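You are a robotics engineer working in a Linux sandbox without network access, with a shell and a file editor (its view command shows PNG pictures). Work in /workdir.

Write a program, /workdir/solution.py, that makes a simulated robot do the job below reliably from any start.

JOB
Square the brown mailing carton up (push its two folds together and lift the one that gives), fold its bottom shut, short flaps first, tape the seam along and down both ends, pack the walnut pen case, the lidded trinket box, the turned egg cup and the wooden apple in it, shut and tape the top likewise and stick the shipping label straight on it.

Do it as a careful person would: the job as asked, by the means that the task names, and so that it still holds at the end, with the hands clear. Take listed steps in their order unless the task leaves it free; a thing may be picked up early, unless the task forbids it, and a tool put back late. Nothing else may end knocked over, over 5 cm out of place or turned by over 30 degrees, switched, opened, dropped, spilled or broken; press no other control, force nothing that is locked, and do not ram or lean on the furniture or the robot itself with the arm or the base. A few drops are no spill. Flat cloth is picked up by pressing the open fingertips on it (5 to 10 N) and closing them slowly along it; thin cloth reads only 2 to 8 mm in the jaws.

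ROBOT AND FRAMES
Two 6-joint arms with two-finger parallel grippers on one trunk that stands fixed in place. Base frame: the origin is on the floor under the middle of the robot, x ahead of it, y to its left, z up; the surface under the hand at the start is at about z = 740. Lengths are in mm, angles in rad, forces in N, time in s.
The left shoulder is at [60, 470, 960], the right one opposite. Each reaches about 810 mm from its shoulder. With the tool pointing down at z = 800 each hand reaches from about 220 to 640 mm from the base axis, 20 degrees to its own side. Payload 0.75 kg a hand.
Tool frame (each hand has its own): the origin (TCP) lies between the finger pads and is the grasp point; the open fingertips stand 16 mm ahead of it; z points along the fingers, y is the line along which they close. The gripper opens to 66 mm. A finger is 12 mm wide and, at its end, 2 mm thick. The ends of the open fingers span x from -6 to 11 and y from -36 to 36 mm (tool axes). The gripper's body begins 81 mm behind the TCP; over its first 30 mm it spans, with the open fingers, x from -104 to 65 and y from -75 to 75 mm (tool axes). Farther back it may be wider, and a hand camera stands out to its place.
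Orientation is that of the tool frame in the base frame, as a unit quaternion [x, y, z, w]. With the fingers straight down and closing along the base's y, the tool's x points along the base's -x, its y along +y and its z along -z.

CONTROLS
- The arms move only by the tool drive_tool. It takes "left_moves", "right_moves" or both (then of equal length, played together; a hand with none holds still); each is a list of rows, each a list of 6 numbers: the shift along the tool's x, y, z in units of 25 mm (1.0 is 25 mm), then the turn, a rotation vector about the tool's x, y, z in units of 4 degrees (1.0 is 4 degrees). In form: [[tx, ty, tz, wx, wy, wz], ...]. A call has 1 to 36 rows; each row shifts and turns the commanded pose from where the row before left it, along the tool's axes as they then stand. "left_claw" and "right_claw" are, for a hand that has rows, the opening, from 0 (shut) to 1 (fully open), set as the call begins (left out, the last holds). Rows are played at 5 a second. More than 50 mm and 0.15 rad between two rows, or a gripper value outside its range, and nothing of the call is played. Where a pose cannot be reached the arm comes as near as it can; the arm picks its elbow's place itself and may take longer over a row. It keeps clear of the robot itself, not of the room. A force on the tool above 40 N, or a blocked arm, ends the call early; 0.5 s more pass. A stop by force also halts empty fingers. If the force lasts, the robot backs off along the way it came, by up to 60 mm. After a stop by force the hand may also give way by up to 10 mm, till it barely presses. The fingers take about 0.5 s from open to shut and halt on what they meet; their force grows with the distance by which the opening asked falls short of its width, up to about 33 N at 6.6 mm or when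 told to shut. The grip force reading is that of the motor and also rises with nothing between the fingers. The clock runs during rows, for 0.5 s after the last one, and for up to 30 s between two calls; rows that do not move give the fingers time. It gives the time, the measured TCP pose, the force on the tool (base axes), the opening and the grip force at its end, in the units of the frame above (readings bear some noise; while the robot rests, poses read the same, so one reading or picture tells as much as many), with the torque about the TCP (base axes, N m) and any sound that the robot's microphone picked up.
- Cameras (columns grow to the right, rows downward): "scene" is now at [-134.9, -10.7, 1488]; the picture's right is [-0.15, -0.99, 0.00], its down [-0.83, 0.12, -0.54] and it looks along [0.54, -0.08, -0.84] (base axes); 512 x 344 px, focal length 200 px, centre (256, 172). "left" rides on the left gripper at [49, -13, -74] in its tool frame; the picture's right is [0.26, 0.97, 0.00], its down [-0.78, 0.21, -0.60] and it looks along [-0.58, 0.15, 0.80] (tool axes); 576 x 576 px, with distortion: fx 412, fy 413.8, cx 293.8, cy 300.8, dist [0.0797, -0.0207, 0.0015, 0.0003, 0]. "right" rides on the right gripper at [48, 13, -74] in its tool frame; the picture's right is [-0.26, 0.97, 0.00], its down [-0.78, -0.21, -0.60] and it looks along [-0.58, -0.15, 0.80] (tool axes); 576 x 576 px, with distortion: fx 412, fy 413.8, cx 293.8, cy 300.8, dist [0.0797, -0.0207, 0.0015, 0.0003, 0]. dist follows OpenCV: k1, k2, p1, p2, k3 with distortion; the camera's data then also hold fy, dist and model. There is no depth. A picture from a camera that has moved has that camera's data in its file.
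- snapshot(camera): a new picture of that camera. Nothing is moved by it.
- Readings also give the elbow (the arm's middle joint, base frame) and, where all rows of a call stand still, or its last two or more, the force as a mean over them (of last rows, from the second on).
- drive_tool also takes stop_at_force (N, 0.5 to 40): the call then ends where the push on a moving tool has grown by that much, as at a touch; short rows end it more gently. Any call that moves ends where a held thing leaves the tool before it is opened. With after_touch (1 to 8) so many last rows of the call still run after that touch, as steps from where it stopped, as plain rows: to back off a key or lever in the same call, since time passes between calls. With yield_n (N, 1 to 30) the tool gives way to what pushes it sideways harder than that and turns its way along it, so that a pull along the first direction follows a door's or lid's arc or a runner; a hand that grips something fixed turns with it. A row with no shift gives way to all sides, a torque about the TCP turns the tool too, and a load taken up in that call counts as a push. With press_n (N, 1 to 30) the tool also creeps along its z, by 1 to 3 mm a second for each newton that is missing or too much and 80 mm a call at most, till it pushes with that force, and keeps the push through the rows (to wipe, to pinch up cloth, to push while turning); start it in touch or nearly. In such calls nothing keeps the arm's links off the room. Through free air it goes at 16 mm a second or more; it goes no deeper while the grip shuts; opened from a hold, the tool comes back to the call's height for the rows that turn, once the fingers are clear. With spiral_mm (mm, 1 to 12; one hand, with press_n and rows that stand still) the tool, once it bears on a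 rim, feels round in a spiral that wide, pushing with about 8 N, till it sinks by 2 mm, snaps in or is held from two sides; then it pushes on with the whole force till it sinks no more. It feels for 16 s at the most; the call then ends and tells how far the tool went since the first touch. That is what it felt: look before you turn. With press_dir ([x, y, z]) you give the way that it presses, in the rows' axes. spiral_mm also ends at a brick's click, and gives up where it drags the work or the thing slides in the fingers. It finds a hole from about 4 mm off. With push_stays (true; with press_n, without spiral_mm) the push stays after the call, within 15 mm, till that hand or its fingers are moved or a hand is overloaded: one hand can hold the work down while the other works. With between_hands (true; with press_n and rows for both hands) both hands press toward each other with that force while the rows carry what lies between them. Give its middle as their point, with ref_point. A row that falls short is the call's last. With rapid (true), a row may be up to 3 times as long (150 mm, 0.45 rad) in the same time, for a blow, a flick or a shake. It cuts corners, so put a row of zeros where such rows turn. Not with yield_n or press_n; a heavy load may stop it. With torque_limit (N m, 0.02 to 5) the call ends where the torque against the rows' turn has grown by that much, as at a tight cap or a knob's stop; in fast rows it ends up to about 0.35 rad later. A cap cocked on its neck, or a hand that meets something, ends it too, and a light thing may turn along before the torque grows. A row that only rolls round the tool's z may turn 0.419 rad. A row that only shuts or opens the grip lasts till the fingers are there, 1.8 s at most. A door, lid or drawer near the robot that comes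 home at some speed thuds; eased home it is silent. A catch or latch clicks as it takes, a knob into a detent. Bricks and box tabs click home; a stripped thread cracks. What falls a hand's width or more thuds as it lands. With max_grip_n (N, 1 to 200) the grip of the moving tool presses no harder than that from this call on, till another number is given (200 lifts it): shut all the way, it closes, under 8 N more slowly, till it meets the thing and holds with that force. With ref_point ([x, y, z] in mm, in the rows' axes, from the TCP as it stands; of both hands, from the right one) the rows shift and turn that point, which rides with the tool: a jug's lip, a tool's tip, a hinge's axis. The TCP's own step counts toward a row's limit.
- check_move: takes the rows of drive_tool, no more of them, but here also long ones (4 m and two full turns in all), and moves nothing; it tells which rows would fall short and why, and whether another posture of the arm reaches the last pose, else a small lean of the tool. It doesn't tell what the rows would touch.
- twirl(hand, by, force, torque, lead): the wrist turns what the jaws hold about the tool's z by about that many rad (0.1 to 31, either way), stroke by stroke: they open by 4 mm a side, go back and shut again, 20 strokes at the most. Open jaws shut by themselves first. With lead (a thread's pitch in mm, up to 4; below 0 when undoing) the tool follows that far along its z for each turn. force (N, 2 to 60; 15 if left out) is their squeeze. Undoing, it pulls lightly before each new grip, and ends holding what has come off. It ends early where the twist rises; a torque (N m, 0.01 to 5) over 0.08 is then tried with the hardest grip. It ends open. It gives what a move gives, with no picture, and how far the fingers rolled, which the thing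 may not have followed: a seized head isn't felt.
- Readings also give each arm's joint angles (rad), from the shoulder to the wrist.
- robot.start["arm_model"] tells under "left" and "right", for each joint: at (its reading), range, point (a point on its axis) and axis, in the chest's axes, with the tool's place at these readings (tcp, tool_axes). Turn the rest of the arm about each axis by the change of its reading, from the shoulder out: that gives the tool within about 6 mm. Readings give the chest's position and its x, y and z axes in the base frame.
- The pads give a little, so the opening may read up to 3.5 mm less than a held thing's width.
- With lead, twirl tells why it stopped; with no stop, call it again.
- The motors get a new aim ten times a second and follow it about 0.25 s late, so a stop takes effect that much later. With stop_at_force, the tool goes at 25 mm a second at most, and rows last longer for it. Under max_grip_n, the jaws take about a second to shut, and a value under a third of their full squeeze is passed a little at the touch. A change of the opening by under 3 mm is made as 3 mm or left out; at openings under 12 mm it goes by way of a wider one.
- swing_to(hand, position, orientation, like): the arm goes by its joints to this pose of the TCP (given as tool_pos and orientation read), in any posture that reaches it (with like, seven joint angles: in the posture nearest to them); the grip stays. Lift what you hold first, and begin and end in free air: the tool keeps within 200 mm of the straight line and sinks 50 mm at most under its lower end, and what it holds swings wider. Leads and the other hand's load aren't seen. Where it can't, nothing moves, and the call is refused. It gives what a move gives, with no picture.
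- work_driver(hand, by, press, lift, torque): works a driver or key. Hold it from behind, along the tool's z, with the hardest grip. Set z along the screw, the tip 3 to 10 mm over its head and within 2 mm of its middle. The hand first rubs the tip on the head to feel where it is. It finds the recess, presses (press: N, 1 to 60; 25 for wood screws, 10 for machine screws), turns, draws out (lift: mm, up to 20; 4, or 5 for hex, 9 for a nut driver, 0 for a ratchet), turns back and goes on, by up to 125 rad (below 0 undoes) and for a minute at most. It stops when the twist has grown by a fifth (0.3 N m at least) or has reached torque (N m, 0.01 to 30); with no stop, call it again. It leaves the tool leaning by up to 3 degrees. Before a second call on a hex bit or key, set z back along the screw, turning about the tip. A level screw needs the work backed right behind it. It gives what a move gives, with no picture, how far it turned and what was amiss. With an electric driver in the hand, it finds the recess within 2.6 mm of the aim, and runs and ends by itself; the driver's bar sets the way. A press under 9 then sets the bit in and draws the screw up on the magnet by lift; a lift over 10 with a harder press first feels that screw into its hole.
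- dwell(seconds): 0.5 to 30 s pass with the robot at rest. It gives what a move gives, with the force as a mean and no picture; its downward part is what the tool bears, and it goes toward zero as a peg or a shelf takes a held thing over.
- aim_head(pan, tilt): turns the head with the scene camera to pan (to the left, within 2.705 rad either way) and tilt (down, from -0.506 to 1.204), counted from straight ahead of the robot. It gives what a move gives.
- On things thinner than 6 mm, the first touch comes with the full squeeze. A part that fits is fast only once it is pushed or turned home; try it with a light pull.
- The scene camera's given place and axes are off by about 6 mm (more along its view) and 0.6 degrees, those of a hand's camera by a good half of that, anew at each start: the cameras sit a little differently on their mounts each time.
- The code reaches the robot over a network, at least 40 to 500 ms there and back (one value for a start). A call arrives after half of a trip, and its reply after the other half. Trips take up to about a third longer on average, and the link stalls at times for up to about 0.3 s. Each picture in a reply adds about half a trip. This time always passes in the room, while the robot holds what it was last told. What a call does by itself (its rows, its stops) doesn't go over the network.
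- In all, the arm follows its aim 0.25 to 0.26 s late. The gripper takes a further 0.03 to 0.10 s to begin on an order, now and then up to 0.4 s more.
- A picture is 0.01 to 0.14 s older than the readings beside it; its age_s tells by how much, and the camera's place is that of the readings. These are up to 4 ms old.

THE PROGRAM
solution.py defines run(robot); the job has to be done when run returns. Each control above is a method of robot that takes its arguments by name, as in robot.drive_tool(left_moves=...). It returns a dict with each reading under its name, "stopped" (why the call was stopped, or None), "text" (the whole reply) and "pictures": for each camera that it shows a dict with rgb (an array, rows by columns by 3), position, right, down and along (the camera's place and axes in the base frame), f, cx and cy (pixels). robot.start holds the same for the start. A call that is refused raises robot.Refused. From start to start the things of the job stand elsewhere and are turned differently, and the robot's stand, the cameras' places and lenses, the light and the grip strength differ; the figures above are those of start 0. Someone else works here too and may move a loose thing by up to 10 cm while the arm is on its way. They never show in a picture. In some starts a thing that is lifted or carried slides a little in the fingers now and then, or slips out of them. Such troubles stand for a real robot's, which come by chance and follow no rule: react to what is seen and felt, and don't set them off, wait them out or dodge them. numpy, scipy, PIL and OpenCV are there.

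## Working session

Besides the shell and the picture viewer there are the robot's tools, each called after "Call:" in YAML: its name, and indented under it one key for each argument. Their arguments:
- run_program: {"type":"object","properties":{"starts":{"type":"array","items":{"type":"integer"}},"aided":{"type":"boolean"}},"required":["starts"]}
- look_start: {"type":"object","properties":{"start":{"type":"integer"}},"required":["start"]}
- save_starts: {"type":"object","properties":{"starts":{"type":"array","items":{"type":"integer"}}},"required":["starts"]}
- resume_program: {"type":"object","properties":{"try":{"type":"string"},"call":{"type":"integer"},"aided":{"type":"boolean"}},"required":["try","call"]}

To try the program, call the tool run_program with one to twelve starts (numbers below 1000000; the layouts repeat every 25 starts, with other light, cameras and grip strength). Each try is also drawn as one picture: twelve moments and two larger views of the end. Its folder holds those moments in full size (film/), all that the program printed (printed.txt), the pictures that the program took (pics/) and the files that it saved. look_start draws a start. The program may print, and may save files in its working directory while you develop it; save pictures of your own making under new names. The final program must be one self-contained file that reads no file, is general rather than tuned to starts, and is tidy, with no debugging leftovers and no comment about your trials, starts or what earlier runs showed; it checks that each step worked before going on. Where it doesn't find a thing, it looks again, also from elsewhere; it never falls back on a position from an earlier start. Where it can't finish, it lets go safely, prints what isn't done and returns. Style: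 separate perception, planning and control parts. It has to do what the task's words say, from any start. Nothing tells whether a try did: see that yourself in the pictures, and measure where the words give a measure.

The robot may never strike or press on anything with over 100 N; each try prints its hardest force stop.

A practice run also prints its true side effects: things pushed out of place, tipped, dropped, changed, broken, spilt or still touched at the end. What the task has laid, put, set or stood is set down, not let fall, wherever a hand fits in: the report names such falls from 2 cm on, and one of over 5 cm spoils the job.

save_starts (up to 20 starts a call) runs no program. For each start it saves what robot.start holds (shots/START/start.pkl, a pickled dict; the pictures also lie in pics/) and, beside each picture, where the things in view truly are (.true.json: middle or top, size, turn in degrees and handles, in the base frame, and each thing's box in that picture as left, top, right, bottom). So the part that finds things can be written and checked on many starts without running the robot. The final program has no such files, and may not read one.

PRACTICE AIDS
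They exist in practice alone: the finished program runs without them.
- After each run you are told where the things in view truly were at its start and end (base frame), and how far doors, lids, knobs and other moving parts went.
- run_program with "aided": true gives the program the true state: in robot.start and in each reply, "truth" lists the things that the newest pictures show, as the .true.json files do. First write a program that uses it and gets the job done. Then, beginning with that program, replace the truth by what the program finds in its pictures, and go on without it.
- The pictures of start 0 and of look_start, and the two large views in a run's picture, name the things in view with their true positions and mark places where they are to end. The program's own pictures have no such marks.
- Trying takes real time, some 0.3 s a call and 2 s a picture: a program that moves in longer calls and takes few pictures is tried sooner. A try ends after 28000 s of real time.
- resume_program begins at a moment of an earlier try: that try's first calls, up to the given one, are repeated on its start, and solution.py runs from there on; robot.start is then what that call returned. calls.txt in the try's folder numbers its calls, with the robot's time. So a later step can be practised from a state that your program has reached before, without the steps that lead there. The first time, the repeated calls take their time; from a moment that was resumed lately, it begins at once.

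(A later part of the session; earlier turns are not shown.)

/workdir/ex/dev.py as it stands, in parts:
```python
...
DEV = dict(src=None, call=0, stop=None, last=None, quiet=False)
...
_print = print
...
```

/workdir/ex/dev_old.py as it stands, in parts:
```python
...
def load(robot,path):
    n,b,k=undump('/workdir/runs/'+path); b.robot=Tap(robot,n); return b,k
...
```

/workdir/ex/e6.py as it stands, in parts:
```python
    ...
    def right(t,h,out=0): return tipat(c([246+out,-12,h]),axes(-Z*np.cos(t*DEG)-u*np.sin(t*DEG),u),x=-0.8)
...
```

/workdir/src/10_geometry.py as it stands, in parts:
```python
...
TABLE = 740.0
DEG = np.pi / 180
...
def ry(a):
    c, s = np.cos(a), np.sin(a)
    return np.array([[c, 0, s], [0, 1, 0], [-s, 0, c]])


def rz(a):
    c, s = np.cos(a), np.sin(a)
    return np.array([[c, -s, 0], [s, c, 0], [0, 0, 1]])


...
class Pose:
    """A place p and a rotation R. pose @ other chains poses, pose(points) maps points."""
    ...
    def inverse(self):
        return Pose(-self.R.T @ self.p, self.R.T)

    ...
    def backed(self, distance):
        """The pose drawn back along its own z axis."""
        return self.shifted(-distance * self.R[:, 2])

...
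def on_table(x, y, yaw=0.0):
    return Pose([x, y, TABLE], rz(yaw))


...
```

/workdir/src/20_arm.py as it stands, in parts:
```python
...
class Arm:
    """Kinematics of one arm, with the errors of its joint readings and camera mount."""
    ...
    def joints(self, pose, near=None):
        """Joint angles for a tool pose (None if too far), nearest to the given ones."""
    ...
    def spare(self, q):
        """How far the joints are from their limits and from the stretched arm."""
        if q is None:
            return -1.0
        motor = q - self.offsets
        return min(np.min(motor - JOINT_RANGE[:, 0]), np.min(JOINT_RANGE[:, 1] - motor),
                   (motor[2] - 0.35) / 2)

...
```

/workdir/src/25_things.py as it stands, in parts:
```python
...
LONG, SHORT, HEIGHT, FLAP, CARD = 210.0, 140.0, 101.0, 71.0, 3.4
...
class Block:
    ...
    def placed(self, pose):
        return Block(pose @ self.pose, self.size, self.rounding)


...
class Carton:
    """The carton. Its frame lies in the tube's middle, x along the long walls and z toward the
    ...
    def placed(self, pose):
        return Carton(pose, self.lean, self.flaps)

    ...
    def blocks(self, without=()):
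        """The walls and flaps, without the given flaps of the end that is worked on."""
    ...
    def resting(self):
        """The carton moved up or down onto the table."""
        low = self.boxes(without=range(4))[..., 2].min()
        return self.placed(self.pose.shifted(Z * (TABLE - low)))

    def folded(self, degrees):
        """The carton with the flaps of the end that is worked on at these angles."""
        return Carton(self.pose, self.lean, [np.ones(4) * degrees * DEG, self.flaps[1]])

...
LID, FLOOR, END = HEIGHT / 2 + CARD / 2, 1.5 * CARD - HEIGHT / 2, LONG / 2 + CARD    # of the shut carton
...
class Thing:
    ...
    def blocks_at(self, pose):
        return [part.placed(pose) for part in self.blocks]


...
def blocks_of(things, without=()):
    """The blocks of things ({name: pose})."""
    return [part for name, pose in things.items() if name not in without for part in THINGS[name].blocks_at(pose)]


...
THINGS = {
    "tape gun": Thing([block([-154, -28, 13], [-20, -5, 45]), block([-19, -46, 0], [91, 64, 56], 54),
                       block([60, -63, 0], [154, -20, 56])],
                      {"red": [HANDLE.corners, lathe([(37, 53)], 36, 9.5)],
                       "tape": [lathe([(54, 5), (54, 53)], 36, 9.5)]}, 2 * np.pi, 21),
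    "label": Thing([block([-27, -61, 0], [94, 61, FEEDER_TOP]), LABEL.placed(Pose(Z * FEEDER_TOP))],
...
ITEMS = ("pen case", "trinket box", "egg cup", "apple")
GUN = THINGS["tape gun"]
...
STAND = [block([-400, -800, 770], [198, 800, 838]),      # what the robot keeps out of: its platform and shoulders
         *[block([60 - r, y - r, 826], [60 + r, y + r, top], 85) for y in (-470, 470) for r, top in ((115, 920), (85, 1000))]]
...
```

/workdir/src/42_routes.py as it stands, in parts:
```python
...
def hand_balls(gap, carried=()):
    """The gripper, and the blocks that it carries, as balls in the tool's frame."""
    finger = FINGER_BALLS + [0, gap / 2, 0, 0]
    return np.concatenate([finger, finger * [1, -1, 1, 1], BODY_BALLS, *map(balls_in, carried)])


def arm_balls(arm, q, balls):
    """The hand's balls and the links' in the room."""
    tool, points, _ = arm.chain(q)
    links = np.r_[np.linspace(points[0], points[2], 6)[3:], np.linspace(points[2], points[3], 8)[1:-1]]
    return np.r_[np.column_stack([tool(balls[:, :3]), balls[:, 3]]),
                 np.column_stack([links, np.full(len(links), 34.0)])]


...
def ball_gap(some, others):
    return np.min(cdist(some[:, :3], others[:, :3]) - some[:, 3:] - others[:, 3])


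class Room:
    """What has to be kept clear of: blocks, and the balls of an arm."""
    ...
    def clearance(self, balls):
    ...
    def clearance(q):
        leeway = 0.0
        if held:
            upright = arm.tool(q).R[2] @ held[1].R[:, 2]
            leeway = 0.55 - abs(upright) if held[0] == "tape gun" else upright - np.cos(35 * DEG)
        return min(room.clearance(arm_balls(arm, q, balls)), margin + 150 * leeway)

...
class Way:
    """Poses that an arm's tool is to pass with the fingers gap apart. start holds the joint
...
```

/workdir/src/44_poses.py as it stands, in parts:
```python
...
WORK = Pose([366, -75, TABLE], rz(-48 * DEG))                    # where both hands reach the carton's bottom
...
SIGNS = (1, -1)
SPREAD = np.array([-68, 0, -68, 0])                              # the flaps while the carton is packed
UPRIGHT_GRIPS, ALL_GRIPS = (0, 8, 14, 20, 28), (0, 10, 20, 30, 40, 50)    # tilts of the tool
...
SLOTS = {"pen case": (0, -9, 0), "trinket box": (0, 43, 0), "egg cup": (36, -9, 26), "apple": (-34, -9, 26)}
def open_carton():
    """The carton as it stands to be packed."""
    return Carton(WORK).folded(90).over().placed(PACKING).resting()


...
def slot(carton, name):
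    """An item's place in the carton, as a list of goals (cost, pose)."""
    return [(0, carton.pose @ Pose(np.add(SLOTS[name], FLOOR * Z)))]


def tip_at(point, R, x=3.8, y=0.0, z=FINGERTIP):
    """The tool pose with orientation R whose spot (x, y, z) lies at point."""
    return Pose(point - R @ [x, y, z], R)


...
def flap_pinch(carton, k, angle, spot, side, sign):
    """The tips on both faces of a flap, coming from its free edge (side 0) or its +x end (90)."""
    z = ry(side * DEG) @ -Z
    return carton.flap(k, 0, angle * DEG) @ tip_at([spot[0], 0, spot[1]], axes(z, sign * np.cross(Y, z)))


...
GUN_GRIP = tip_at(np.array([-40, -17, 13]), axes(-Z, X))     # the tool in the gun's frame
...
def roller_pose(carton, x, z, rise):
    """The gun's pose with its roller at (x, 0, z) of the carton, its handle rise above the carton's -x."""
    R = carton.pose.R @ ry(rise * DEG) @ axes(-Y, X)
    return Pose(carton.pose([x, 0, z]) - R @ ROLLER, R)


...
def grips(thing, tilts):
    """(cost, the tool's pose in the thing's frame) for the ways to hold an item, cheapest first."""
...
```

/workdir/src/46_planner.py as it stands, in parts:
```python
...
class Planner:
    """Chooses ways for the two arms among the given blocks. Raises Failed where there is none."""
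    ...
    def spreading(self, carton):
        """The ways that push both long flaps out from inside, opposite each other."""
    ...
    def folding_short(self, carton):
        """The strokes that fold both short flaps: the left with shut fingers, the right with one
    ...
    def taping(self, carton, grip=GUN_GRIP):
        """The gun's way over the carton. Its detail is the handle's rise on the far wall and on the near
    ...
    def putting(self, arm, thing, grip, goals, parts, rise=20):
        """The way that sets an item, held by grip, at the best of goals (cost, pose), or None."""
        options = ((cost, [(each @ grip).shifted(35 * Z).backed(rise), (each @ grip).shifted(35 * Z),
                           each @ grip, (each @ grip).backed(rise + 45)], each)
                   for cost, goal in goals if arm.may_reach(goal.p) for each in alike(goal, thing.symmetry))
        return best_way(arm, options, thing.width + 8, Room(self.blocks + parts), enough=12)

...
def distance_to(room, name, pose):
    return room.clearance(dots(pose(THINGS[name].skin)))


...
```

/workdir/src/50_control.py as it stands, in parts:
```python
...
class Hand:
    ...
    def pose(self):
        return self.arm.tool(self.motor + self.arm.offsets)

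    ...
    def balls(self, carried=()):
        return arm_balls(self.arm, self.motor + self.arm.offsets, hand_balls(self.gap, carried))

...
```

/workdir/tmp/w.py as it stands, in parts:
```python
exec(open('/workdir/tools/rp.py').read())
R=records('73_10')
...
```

```bash
cd /workdir && cat > tmp/grid.py <<'E'
exec(open('/workdir/tools/rp.py').read())
DEV['quiet']=True
class T: n=0
TAP=T()
P=Planner(Arm('left'),Arm('right'),STAND)
C=lambda x,y,yaw=-48:open_carton().placed(Pose([x,y,TABLE],rz(yaw*DEG))).resting()
for x in (345,355,365,380,395):
    c=C(x,-82); sh,sp=P.folding_short(c); wedge=tip_at(c.pose([0,-22,34]),sp[-1].R); q=P.right.joints(wedge,sp.start); B=arm_balls(P.right,q,hand_balls(66))
    c=c.folded(np.array([-11,98,-12,98])); o=[]
    for side in (90,80,70,60,50,40,30):
        best=(-99,0)
        for sign in SIGNS:
            spot = ry(side * DEG) @ [0, 0, -26] + [LONG / 2 - 2.5, 0, FLAP - 14 * (side / 90) ** 2]
            poses = [flap_pinch(c, 2, angle, spot[::2], side, sign) for angle in [*np.linspace(-12, 62, 9), 40]]
            w=Way(P.left,[poses[0].backed(45)] + poses + [poses[-1].backed(45)],24,hand_balls(24),Room(STAND))
            if w.room>best[0]: best=(w.room,ball_gap(np.concatenate(w.balls[:10]),B) if w.balls else 0)
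        o.append('%d:%.0f/%.0f'%(side,*best))
    _print(x,*o)
for name in ITEMS:
    _print(name)
    for y in (-55,-70,-85,-100):
        o=[]
        for x in (370,380,390,400,410):
            c=C(x,y).folded(1.2*SPREAD); pk={k:c.pose@Pose(np.add(SLOTS[k],FLOOR*Z)) for k in ITEMS[:ITEMS.index(name)]}
            ws=[(g,P.putting(P.right,THINGS[name],g,slot(c,name),c.blocks()+blocks_of(pk),100)) for _,g in grips(THINGS[name],UPRIGHT_GRIPS)]
            ws=[(round(np.arccos(-g.R[2,2])/DEG),w.room) for g,w in ws if w]
            o.append(' '.join('%d:%.0f'%(t,max(r for tt,r in ws if tt==t)) for t in sorted({t for t,_ in ws})))
        _print('  ',y,' | '.join(o))
E
python3 tmp/grid.py
```

```text
345 90:-16/23 80:-15/24 70:-16/25 60:-19/26 50:-22/0 40:-9/16 30:-4/9
355 90:-12/23 80:-8/24 70:-12/25 60:-10/0 50:-18/0 40:-9/16 30:-4/9
365 90:-10/23 80:-3/24 70:-2/25 60:-6/27 50:-15/0 40:-6/16 30:-2/9
380 90:-7/23 80:6/24 70:7/25 60:6/27 50:-15/0 40:7/16 30:9/9
395 90:-4/23 80:10/24 70:22/25 60:21/27 50:-20/0 40:21/16 30:23/9
pen case
   -55 0:3 8:1 | 0:3 8:1 | 0:3 8:1 | 0:3 8:1 | 0:3 8:1
   -70 0:3 8:1 | 0:3 8:1 | 0:3 8:1 | 0:3 8:1 | 0:3 8:1
   -85 0:3 8:1 | 0:3 8:1 | 0:3 8:1 | 0:3 8:1 | 0:3 8:1
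   -100 0:3 8:1 | 0:3 8:1 | 0:3 8:1 | 0:3 8:1 | 0:3 8:1
trinket box
   -55 8:3 14:6 20:12 28:6 | 8:3 14:6 20:12 28:6 | 8:3 14:6 20:12 28:6 | 8:3 14:6 20:12 28:6 | 8:3 14:6 20:12 28:6
   -70 8:3 14:6 20:12 28:6 | 8:3 14:6 20:12 28:6 | 8:3 14:6 20:12 28:6 | 8:3 14:6 20:12 28:6 | 8:3 14:6 20:12 28:6
   -85 8:3 14:6 20:12 28:6 | 8:3 14:6 20:12 28:6 | 8:3 14:6 20:12 28:6 | 8:3 14:6 20:12 28:6 | 8:3 14:6 20:12 28:6
   -100 8:3 14:6 20:12 28:6 | 8:3 14:6 20:12 28:6 | 8:3 14:6 20:12 28:6 | 8:2 14:6 20:12 28:6 | 8:1 14:6 20:12 28:6
egg cup
   -55 0:4 8:13 14:14 20:11 28:5 | 0:4 8:13 14:14 20:11 28:5 | 0:4 8:13 14:14 20:11 28:5 | 0:4 8:13 14:11 20:11 28:5 | 0:4 8:13 14:11 20:7 28:5
   -70 0:4 8:13 14:15 20:15 28:13 | 0:4 8:13 14:14 20:11 28:13 | 0:4 8:13 14:14 20:11 28:11 | 0:4 8:13 14:14 20:11 28:5 | 0:4 8:13 14:14 20:11 28:5
   -85 0:4 8:13 14:15 20:15 28:13 | 0:4 8:13 14:15 20:15 28:13 | 0:4 8:13 14:15 20:15 28:13 | 0:4 8:13 14:14 20:13 28:13 | 0:4 8:13 14:14 20:11 28:13
   -100 0:4 8:13 14:15 20:14 28:12 | 0:4 8:13 14:15 20:14 28:13 | 0:4 8:13 14:15 20:15 28:13 | 0:4 8:13 14:15 20:15 28:13 | 0:4 8:13 14:15 20:15 28:13
apple
   -55 0:3 8:4 14:7 20:6 28:4 | 0:3 8:4 14:7 20:6 28:3 | 0:3 8:4 14:7 20:6 28:3 | 0:3 8:4 14:7 20:5 28:3 | 0:3 8:4 14:7 20:2 28:3
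   -70 0:3 8:4 14:7 20:6 28:4 | 0:3 8:4 14:7 20:6 28:4 | 0:3 8:4 14:7 20:6 28:3 | 0:3 8:4 14:7 20:6 28:3 | 0:3 8:4 14:7 20:6 28:3
   -85 0:3 8:4 14:7 20:6 28:4 | 0:3 8:4 14:7 20:6 28:4 | 0:3 8:4 14:7 20:6 28:4 | 0:3 8:4 14:7 20:6 28:4 | 0:3 8:4 14:7 20:6 28:3
   -100 0:3 8:4 14:7 20:6 28:4 | 0:3 8:4 14:7 20:6 28:4 | 0:3 8:4 14:7 20:6 28:4 | 0:3 8:4 14:7 20:6 28:4 | 0:3 8:4 14:7 20:6 28:4
```

```bash
cd /workdir && cat > tmp/grid.py <<'E'
exec(open('/workdir/tools/rp.py').read())
DEV['quiet']=True
class T: n=0
TAP=T()
L=pickle.load(open('/workdir/tmp/lay2.pkl','rb'))
C=lambda x,y,yaw=-48:open_carton().placed(Pose([x,y,TABLE],rz(yaw*DEG))).resting()
places=[(380,-85),(386,-85),(392,-85),(392,-74),(388,-78),(392,-65)]
_print(places)
for s in range(25):
    lab=on_table(*L[s]['things']['label']); P=Planner(Arm('left'),Arm('right'),STAND+THINGS['label'].blocks_at(lab)); o=[]
    for x,y in places:
        c=C(x,y); g=min(distance_to(Room(c.folded(np.array([a,0,a,0])).blocks()),'label',lab) for a in (-90,-100,-110,-122))
        try: r=min(w.room for w in P.spreading(c))
        except Failed: r=-1
        o.append((round(g),round(r)))
    if min(a for a,b in o)<30 or min(b for a,b in o)<12: _print(s,lab.p[:2].round(),round(lab.yaw/DEG),o)
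E
python3 tmp/grid.py
```

```text
[(380, -85), (386, -85), (392, -85), (392, -74), (388, -78), (392, -65)]
0 [596.  50.] -6 [(48, 16), (44, 19), (40, 17), (33, 22), (38, 20), (27, 26)]
5 [560.   2.] 0 [(3, 16), (2, 19), (2, 17), (-1, 22), (1, 20), (0, 26)]
7 [554. -49.] 7 [(-1, 16), (-2, 19), (-1, 17), (-1, 22), (0, 20), (0, 26)]
8 [610.  31.] 6 [(51, 16), (46, 19), (42, 17), (35, 22), (41, 20), (29, 26)]
10 [589.  12.] -8 [(18, 16), (14, 19), (9, 17), (3, 22), (8, 20), (3, 26)]
11 [574.  -9.] 4 [(2, 16), (2, 19), (3, 17), (1, 22), (2, 20), (-1, 26)]
13 [593.  45.] 24 [(49, 16), (45, 19), (40, 17), (33, 22), (39, 20), (27, 26)]
16 [598. -20.] 0 [(10, 16), (6, 19), (2, 17), (2, 22), (2, 20), (2, 26)]
18 [487. 170.] -6 [(47, 16), (43, 19), (39, 17), (32, 22), (37, 20), (26, 26)]
22 [458. 116.] 31 [(2, 12), (2, 15), (4, 16), (1, 13), (4, 13), (-1, 11)]
23 [586.  14.] 8 [(22, 16), (18, 19), (14, 17), (7, 22), (12, 20), (2, 26)]
```

```bash
cd /workdir && grep -n "JOINT_RANGE" -A2 src/20_arm.py | head -8; cat > tmp/grid.py <<'E'
exec(open('/workdir/tools/rp.py').read())
DEV['quiet']=True
class T: n=0
TAP=T()
P=Planner(Arm('left'),Arm('right'),STAND); arm=P.right; out=END+12
for c in (open_carton().placed(Pose([385,-88,TABLE],WORK.R)).resting().folded(90),Carton(WORK).resting().folded(90)):
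  w=P.taping(c); q=w.start
  for p in w.poses[:8]: q=arm.joints(p,q)
  _print(w.detail[:2],np.round(arm.joints(w[1],w.start),2))
  B=hand_balls(21,GUN.blocks_at(GUN_GRIP.inverse())); R=Room(STAND)
  for z,rise in ((42,12),(42,16),(42,21),(42,26),(22,20),(22,25),(22,29),(2,12),(2,20),(2,26),(2,31),(2,36)):
    qq=arm.joints(roller_pose(c,-out,z,rise)@GUN_GRIP,q); b=arm_balls(arm,qq,B); cl=[R.clearance(x[None]) for x in b]; k=int(np.argmin(cl))
    _print(z,rise,np.round(qq,2),'spare %.2f'%arm.spare(qq),'clear %.0f'%cl[k],k,len(B),B[k] if k<len(B) else '',b[k].round())
E
python3 tmp/grid.py
```

```text
6:JOINT_RANGE = np.array([[-3.054, 3.054], [-1.815, 1.221], [0.25, 2.85],
7-                        [-3.054, 3.054], [-1.832, 2.199], [-3.054, 3.054]])
8-JOINT_STIFFNESS = np.array([70.0, 450.0, 400.0, 60.0, 120.0, 14.0])    # N m / rad
--
86:        return min(np.min(motor - JOINT_RANGE[:, 0]), np.min(JOINT_RANGE[:, 1] - motor),
87-                   (motor[2] - 0.35) / 2)
88-
(148, 36) [ 0.1  0.8  1.9 -0.7 -1.2  1.3]
42 12 [ 1.6  0.8  1.6  1.  -1.1 -2. ] spare 0.40 clear -13 27 59 [ 12.  62. -92.  18.] [119.  70. 843.  18.]
42 16 [ 1.6  0.8  1.6  1.  -1.1 -1.9] spare 0.44 clear -1 27 59 [ 12.  62. -92.  18.] [119.  70. 855.  18.]
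42 21 [ 1.6  0.7  1.6  1.  -1.1 -1.9] spare 0.49 clear 14 27 59 [ 12.  62. -92.  18.] [121.  68. 870.  18.]
42 26 [ 1.6  0.7  1.7  1.  -1.1 -1.8] spare 0.54 clear 29 27 59 [ 12.  62. -92.  18.] [124.  65. 885.  18.]
22 20 [ 1.6  0.8  1.6  1.  -1.1 -1.8] spare 0.43 clear -9 27 59 [ 12.  62. -92.  18.] [121.  68. 847.  18.]
22 25 [ 1.6  0.7  1.6  1.  -1.1 -1.8] spare 0.48 clear 6 27 59 [ 12.  62. -92.  18.] [123.  66. 862.  18.]
22 29 [ 1.6  0.7  1.7  1.  -1.1 -1.7] spare 0.52 clear 17 27 59 [ 12.  62. -92.  18.] [125.  63. 873.  18.]
2 12 [ 1.6  0.9  1.5  1.  -1.1 -1.9] spare 0.31 clear -51 27 59 [ 12.  62. -92.  18.] [119.  70. 803.  18.]
2 20 [ 1.6  0.8  1.6  1.  -1.1 -1.8] spare 0.38 clear -29 27 59 [ 12.  62. -92.  18.] [121.  68. 827.  18.]
2 26 [ 1.6  0.8  1.6  1.  -1.1 -1.7] spare 0.44 clear -11 27 59 [ 12.  62. -92.  18.] [124.  65. 845.  18.]
2 31 [ 1.6  0.7  1.7  1.  -1.1 -1.6] spare 0.49 clear 3 27 59 [ 12.  62. -92.  18.] [127.  61. 859.  18.]
2 36 [ 1.6  0.7  1.7  1.  -1.1 -1.5] spare 0.54 clear 17 27 59 [ 12.  62. -92.  18.] [131.  56. 873.  18.]
(160, 12) [ 0.1  0.7  2.  -0.7 -1.2  1.5]
42 12 [ 1.6  0.7  1.5  1.1 -1.1 -2.2] spare 0.52 clear 56 27 59 [ 12.  62. -92.  18.] [100.  83. 912.  18.]
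42 16 [ 1.6  0.7  1.5  1.1 -1.1 -2.1] spare 0.56 clear 62 59 59  [  50. -331. 1080.   34.]
42 21 [ 1.6  0.6  1.6  1.1 -1.  -2.1] spare 0.60 clear 65 59 59  [  51. -337. 1086.   34.]
42 26 [ 1.6  0.6  1.6  1.1 -1.  -2. ] spare 0.61 clear 67 59 59  [  53. -342. 1092.   34.]
22 20 [ 1.6  0.7  1.6  1.1 -1.1 -2. ] spare 0.55 clear 59 54 59 [119.5  24.5 -13.   26.7] [236.  49. 915.  27.]
22 25 [ 1.6  0.6  1.6  1.1 -1.  -1.9] spare 0.60 clear 64 56 59 [150.8  24.5 -13.   26.7] [257.  26. 907.  27.]
22 29 [ 1.6  0.6  1.6  1.1 -1.  -1.9] spare 0.63 clear 66 56 59 [150.8  24.5 -13.   26.7] [259.  25. 909.  27.]
2 12 [ 1.6  0.8  1.5  1.1 -1.1 -2.1] spare 0.44 clear 16 27 59 [ 12.  62. -92.  18.] [100.  83. 872.  18.]
2 20 [ 1.6  0.7  1.6  1.1 -1.1 -2. ] spare 0.51 clear 40 27 59 [ 12.  62. -92.  18.] [102.  81. 896.  18.]
2 26 [ 1.6  0.7  1.6  1.1 -1.1 -1.9] spare 0.57 clear 48 54 59 [119.5  24.5 -13.   26.7] [239.  47. 901.  27.]
2 31 [ 1.6  0.6  1.6  1.1 -1.  -1.8] spare 0.62 clear 53 56 59 [150.8  24.5 -13.   26.7] [259.  24. 889.  27.]
2 36 [ 1.6  0.6  1.7  1.1 -1.  -1.7] spare 0.66 clear 56 56 59 [150.8  24.5 -13.   26.7] [261.  22. 892.  27.]
```

```bash
cd /workdir && cat src/30_camera.py | sed -n 1,120p
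```

```text
# ======================================================================================
# Perception: cameras and outlines
# ======================================================================================


class View:
    """A picture with the pose of its camera (x right, y down, z along the view). gains balance
    the camera's colours; hidden marks the pixels that aren't to be trusted."""

    def __init__(self, picture, hand=None, motor=None, gains=1.0):
        self.rgb = np.asarray(picture["rgb"])
        self.hand, self.motor = hand, motor
        u, _, v = np.linalg.svd(np.column_stack([picture[k] for k in ("right", "down", "along")]))
        self.pose = Pose(picture["position"], u @ v)
        self.focal = np.array([picture["f"], picture.get("fy", picture["f"])], float)
        self.centre = np.array([picture["cx"], picture["cy"]]) - 0.5
        self.dist = np.array(picture.get("dist", np.zeros(5)), float)
        self.size = np.array(self.rgb.shape[1::-1])
        self.hidden = np.zeros(self.rgb.shape[:2], np.uint8)
        self.balance(gains)

    def balance(self, gains):
        self.smooth = cv2.GaussianBlur((self.rgb * gains).astype(np.float32), (0, 0), 0.7)
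        red, green, blue = cv2.split(self.smooth)
        total = red + green + blue + 20
        self.warmth, self.greenness = (red - blue) / total, (green - (red + blue) / 2) / total
        self.brightness = total / 395

    def likeness(self, colour):
        """An image that is positive where the picture has that colour."""
        warm, green, bright = self.warmth, self.greenness, self.brightness
        return {"card": lambda: (warm - 0.075) / 0.1,
                "table": lambda: -(warm + 0.02) / 0.04,
                "red": lambda: np.minimum((-green - 0.07) / 0.08, (warm - 0.14) / 0.1),
                "tape": lambda: np.minimum((warm - 0.2) / 0.08, (green + 0.3) / 0.1),
                "purple": lambda: np.minimum((-green - 0.04) / 0.04, (0.2 - warm) / 0.06),
                "orange": lambda: np.minimum((warm - 0.15) / 0.1, (green + 0.08) / 0.04),
                "walnut": lambda: np.minimum((warm - 0.03) / 0.08, (green + 0.05) / 0.03),
                "pale": lambda: np.minimum.reduce([(warm - 0.035) / 0.05, (0.2 - warm) / 0.05,
                                                   (green + 0.02) / 0.03, (bright - 0.6) / 0.2]),
                "white": lambda: np.minimum((bright - 1.15) / 0.5, (0.1 - warm) / 0.05)}[colour]()

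    def hide(self, balls):
        """Marks what balls (x, y, z, radius) cover as hidden."""
        local = (balls[:, :3] - self.pose.p) @ self.pose.R
        distance = np.linalg.norm(local, axis=1)
        ahead = local[:, 2] > 0.35 * distance
        radii = self.focal[0] * balls[ahead, 3] * distance[ahead] / local[ahead, 2] ** 2 + 2
        for pixel, radius in zip(self.project(balls[ahead, :3]), radii):
            cv2.circle(self.hidden, tuple(np.round(pixel).astype(int).tolist()), int(radius), 1, -1)

    def hide_fingers(self, tool, gap):
        """Marks the fingers of the hand that carries the camera as hidden."""
        for side in (-1, 1):
            pixels = self.project(tool((FINGER + Y * gap / 2) * [1, side, 1]))
            self.hidden |= filled(self.hidden.shape, [pixels])

    def project(self, points, pose=None):
        pose = pose or self.pose
        local = (np.asarray(points, float) - pose.p) @ pose.R
        xy = np.clip(local[..., :2] / np.maximum(local[..., 2:], 1.0), -3, 3)
        x, y = xy[..., 0], xy[..., 1]
        k1, k2, p1, p2, _ = self.dist
        r = np.minimum(x * x + y * y, 2.0)
        gain = 1 + k1 * r + k2 * r * r
        bent = np.stack([x * gain + 2 * p1 * x * y + p2 * (r + 2 * x * x),
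                         y * gain + p1 * (r + 2 * y * y) + 2 * p2 * x * y], axis=-1)
        return bent * self.focal + self.centre

    def rays(self, pixels):
        pixels = np.asarray(pixels, float)
        flat = ((pixels - self.centre) / self.focal).reshape(-1, 1, 2)
        xy = cv2.undistortPoints(flat, np.eye(3), self.dist).reshape(pixels.shape)
        return np.concatenate([xy, np.ones_like(xy[..., :1])], axis=-1) @ self.pose.R.T

    def at_height(self, pixels, z):
        rays = self.rays(pixels)
        return self.pose.p + rays * ((z - self.pose.p[2]) / rays[..., 2:])

    def holds(self, pixels, margin=0):
        return np.all((pixels >= margin) & (pixels <= self.size - 1 - margin), axis=-1)

    def sample(self, image, pixels):
        pixels = np.asarray(pixels, np.float32)
        grid = pixels.reshape(-1, 1, 2) if pixels.ndim == 2 else pixels
        values = cv2.remap(image, grid, None, cv2.INTER_LINEAR, borderMode=cv2.BORDER_REPLICATE)
        return values[:, 0] if pixels.ndim == 2 else values

    def covered(self, solids):
        """The mask of the pixels that convex solids (arrays of points) cover."""
        ahead = [points[self.ahead(points)] for points in solids]
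        return filled(self.hidden.shape, [self.project(points) for points in ahead if len(points)])

    def ahead(self, points):
        """The indices of a solid's points that lie before the camera; of a box, all or none."""
        indices = np.flatnonzero((points - self.pose.p) @ self.pose.R[:, 2] > 20)
        return indices[:len(indices) * (len(indices) >= 8)]

    def from_above(self, image, z, low, high, cell):
        """The image as it lies on the plane at height z, rows along x, and where it is seen."""
        x, y = np.meshgrid(np.arange(low[0], high[0], cell), np.arange(low[1], high[1], cell),
                           indexing="ij")
        points = np.stack([x, y, np.full_like(x, z)], axis=-1)
        pixels = self.project(points)
        seen = self.holds(pixels) & ((points - self.pose.p) @ self.pose.R[:, 2] > 20)
        return self.sample(image, pixels), seen & (self.sample(self.hidden, pixels) == 0)


def filled(shape, point_sets):
    """A mask with the convex hull of each set of pixels filled."""
    mask = np.zeros(shape, np.uint8)
    for pixels in point_sets:
        cv2.fillConvexPoly(mask, cv2.convexHull(np.round(pixels * 8).astype(np.int32)), 1, shift=3)
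    return mask


class Outline:
    """Points on the common outline of convex solids in one view, and where the picture has
    them. Points that are hidden, or that lie in the mask avoid, are left out."""
```

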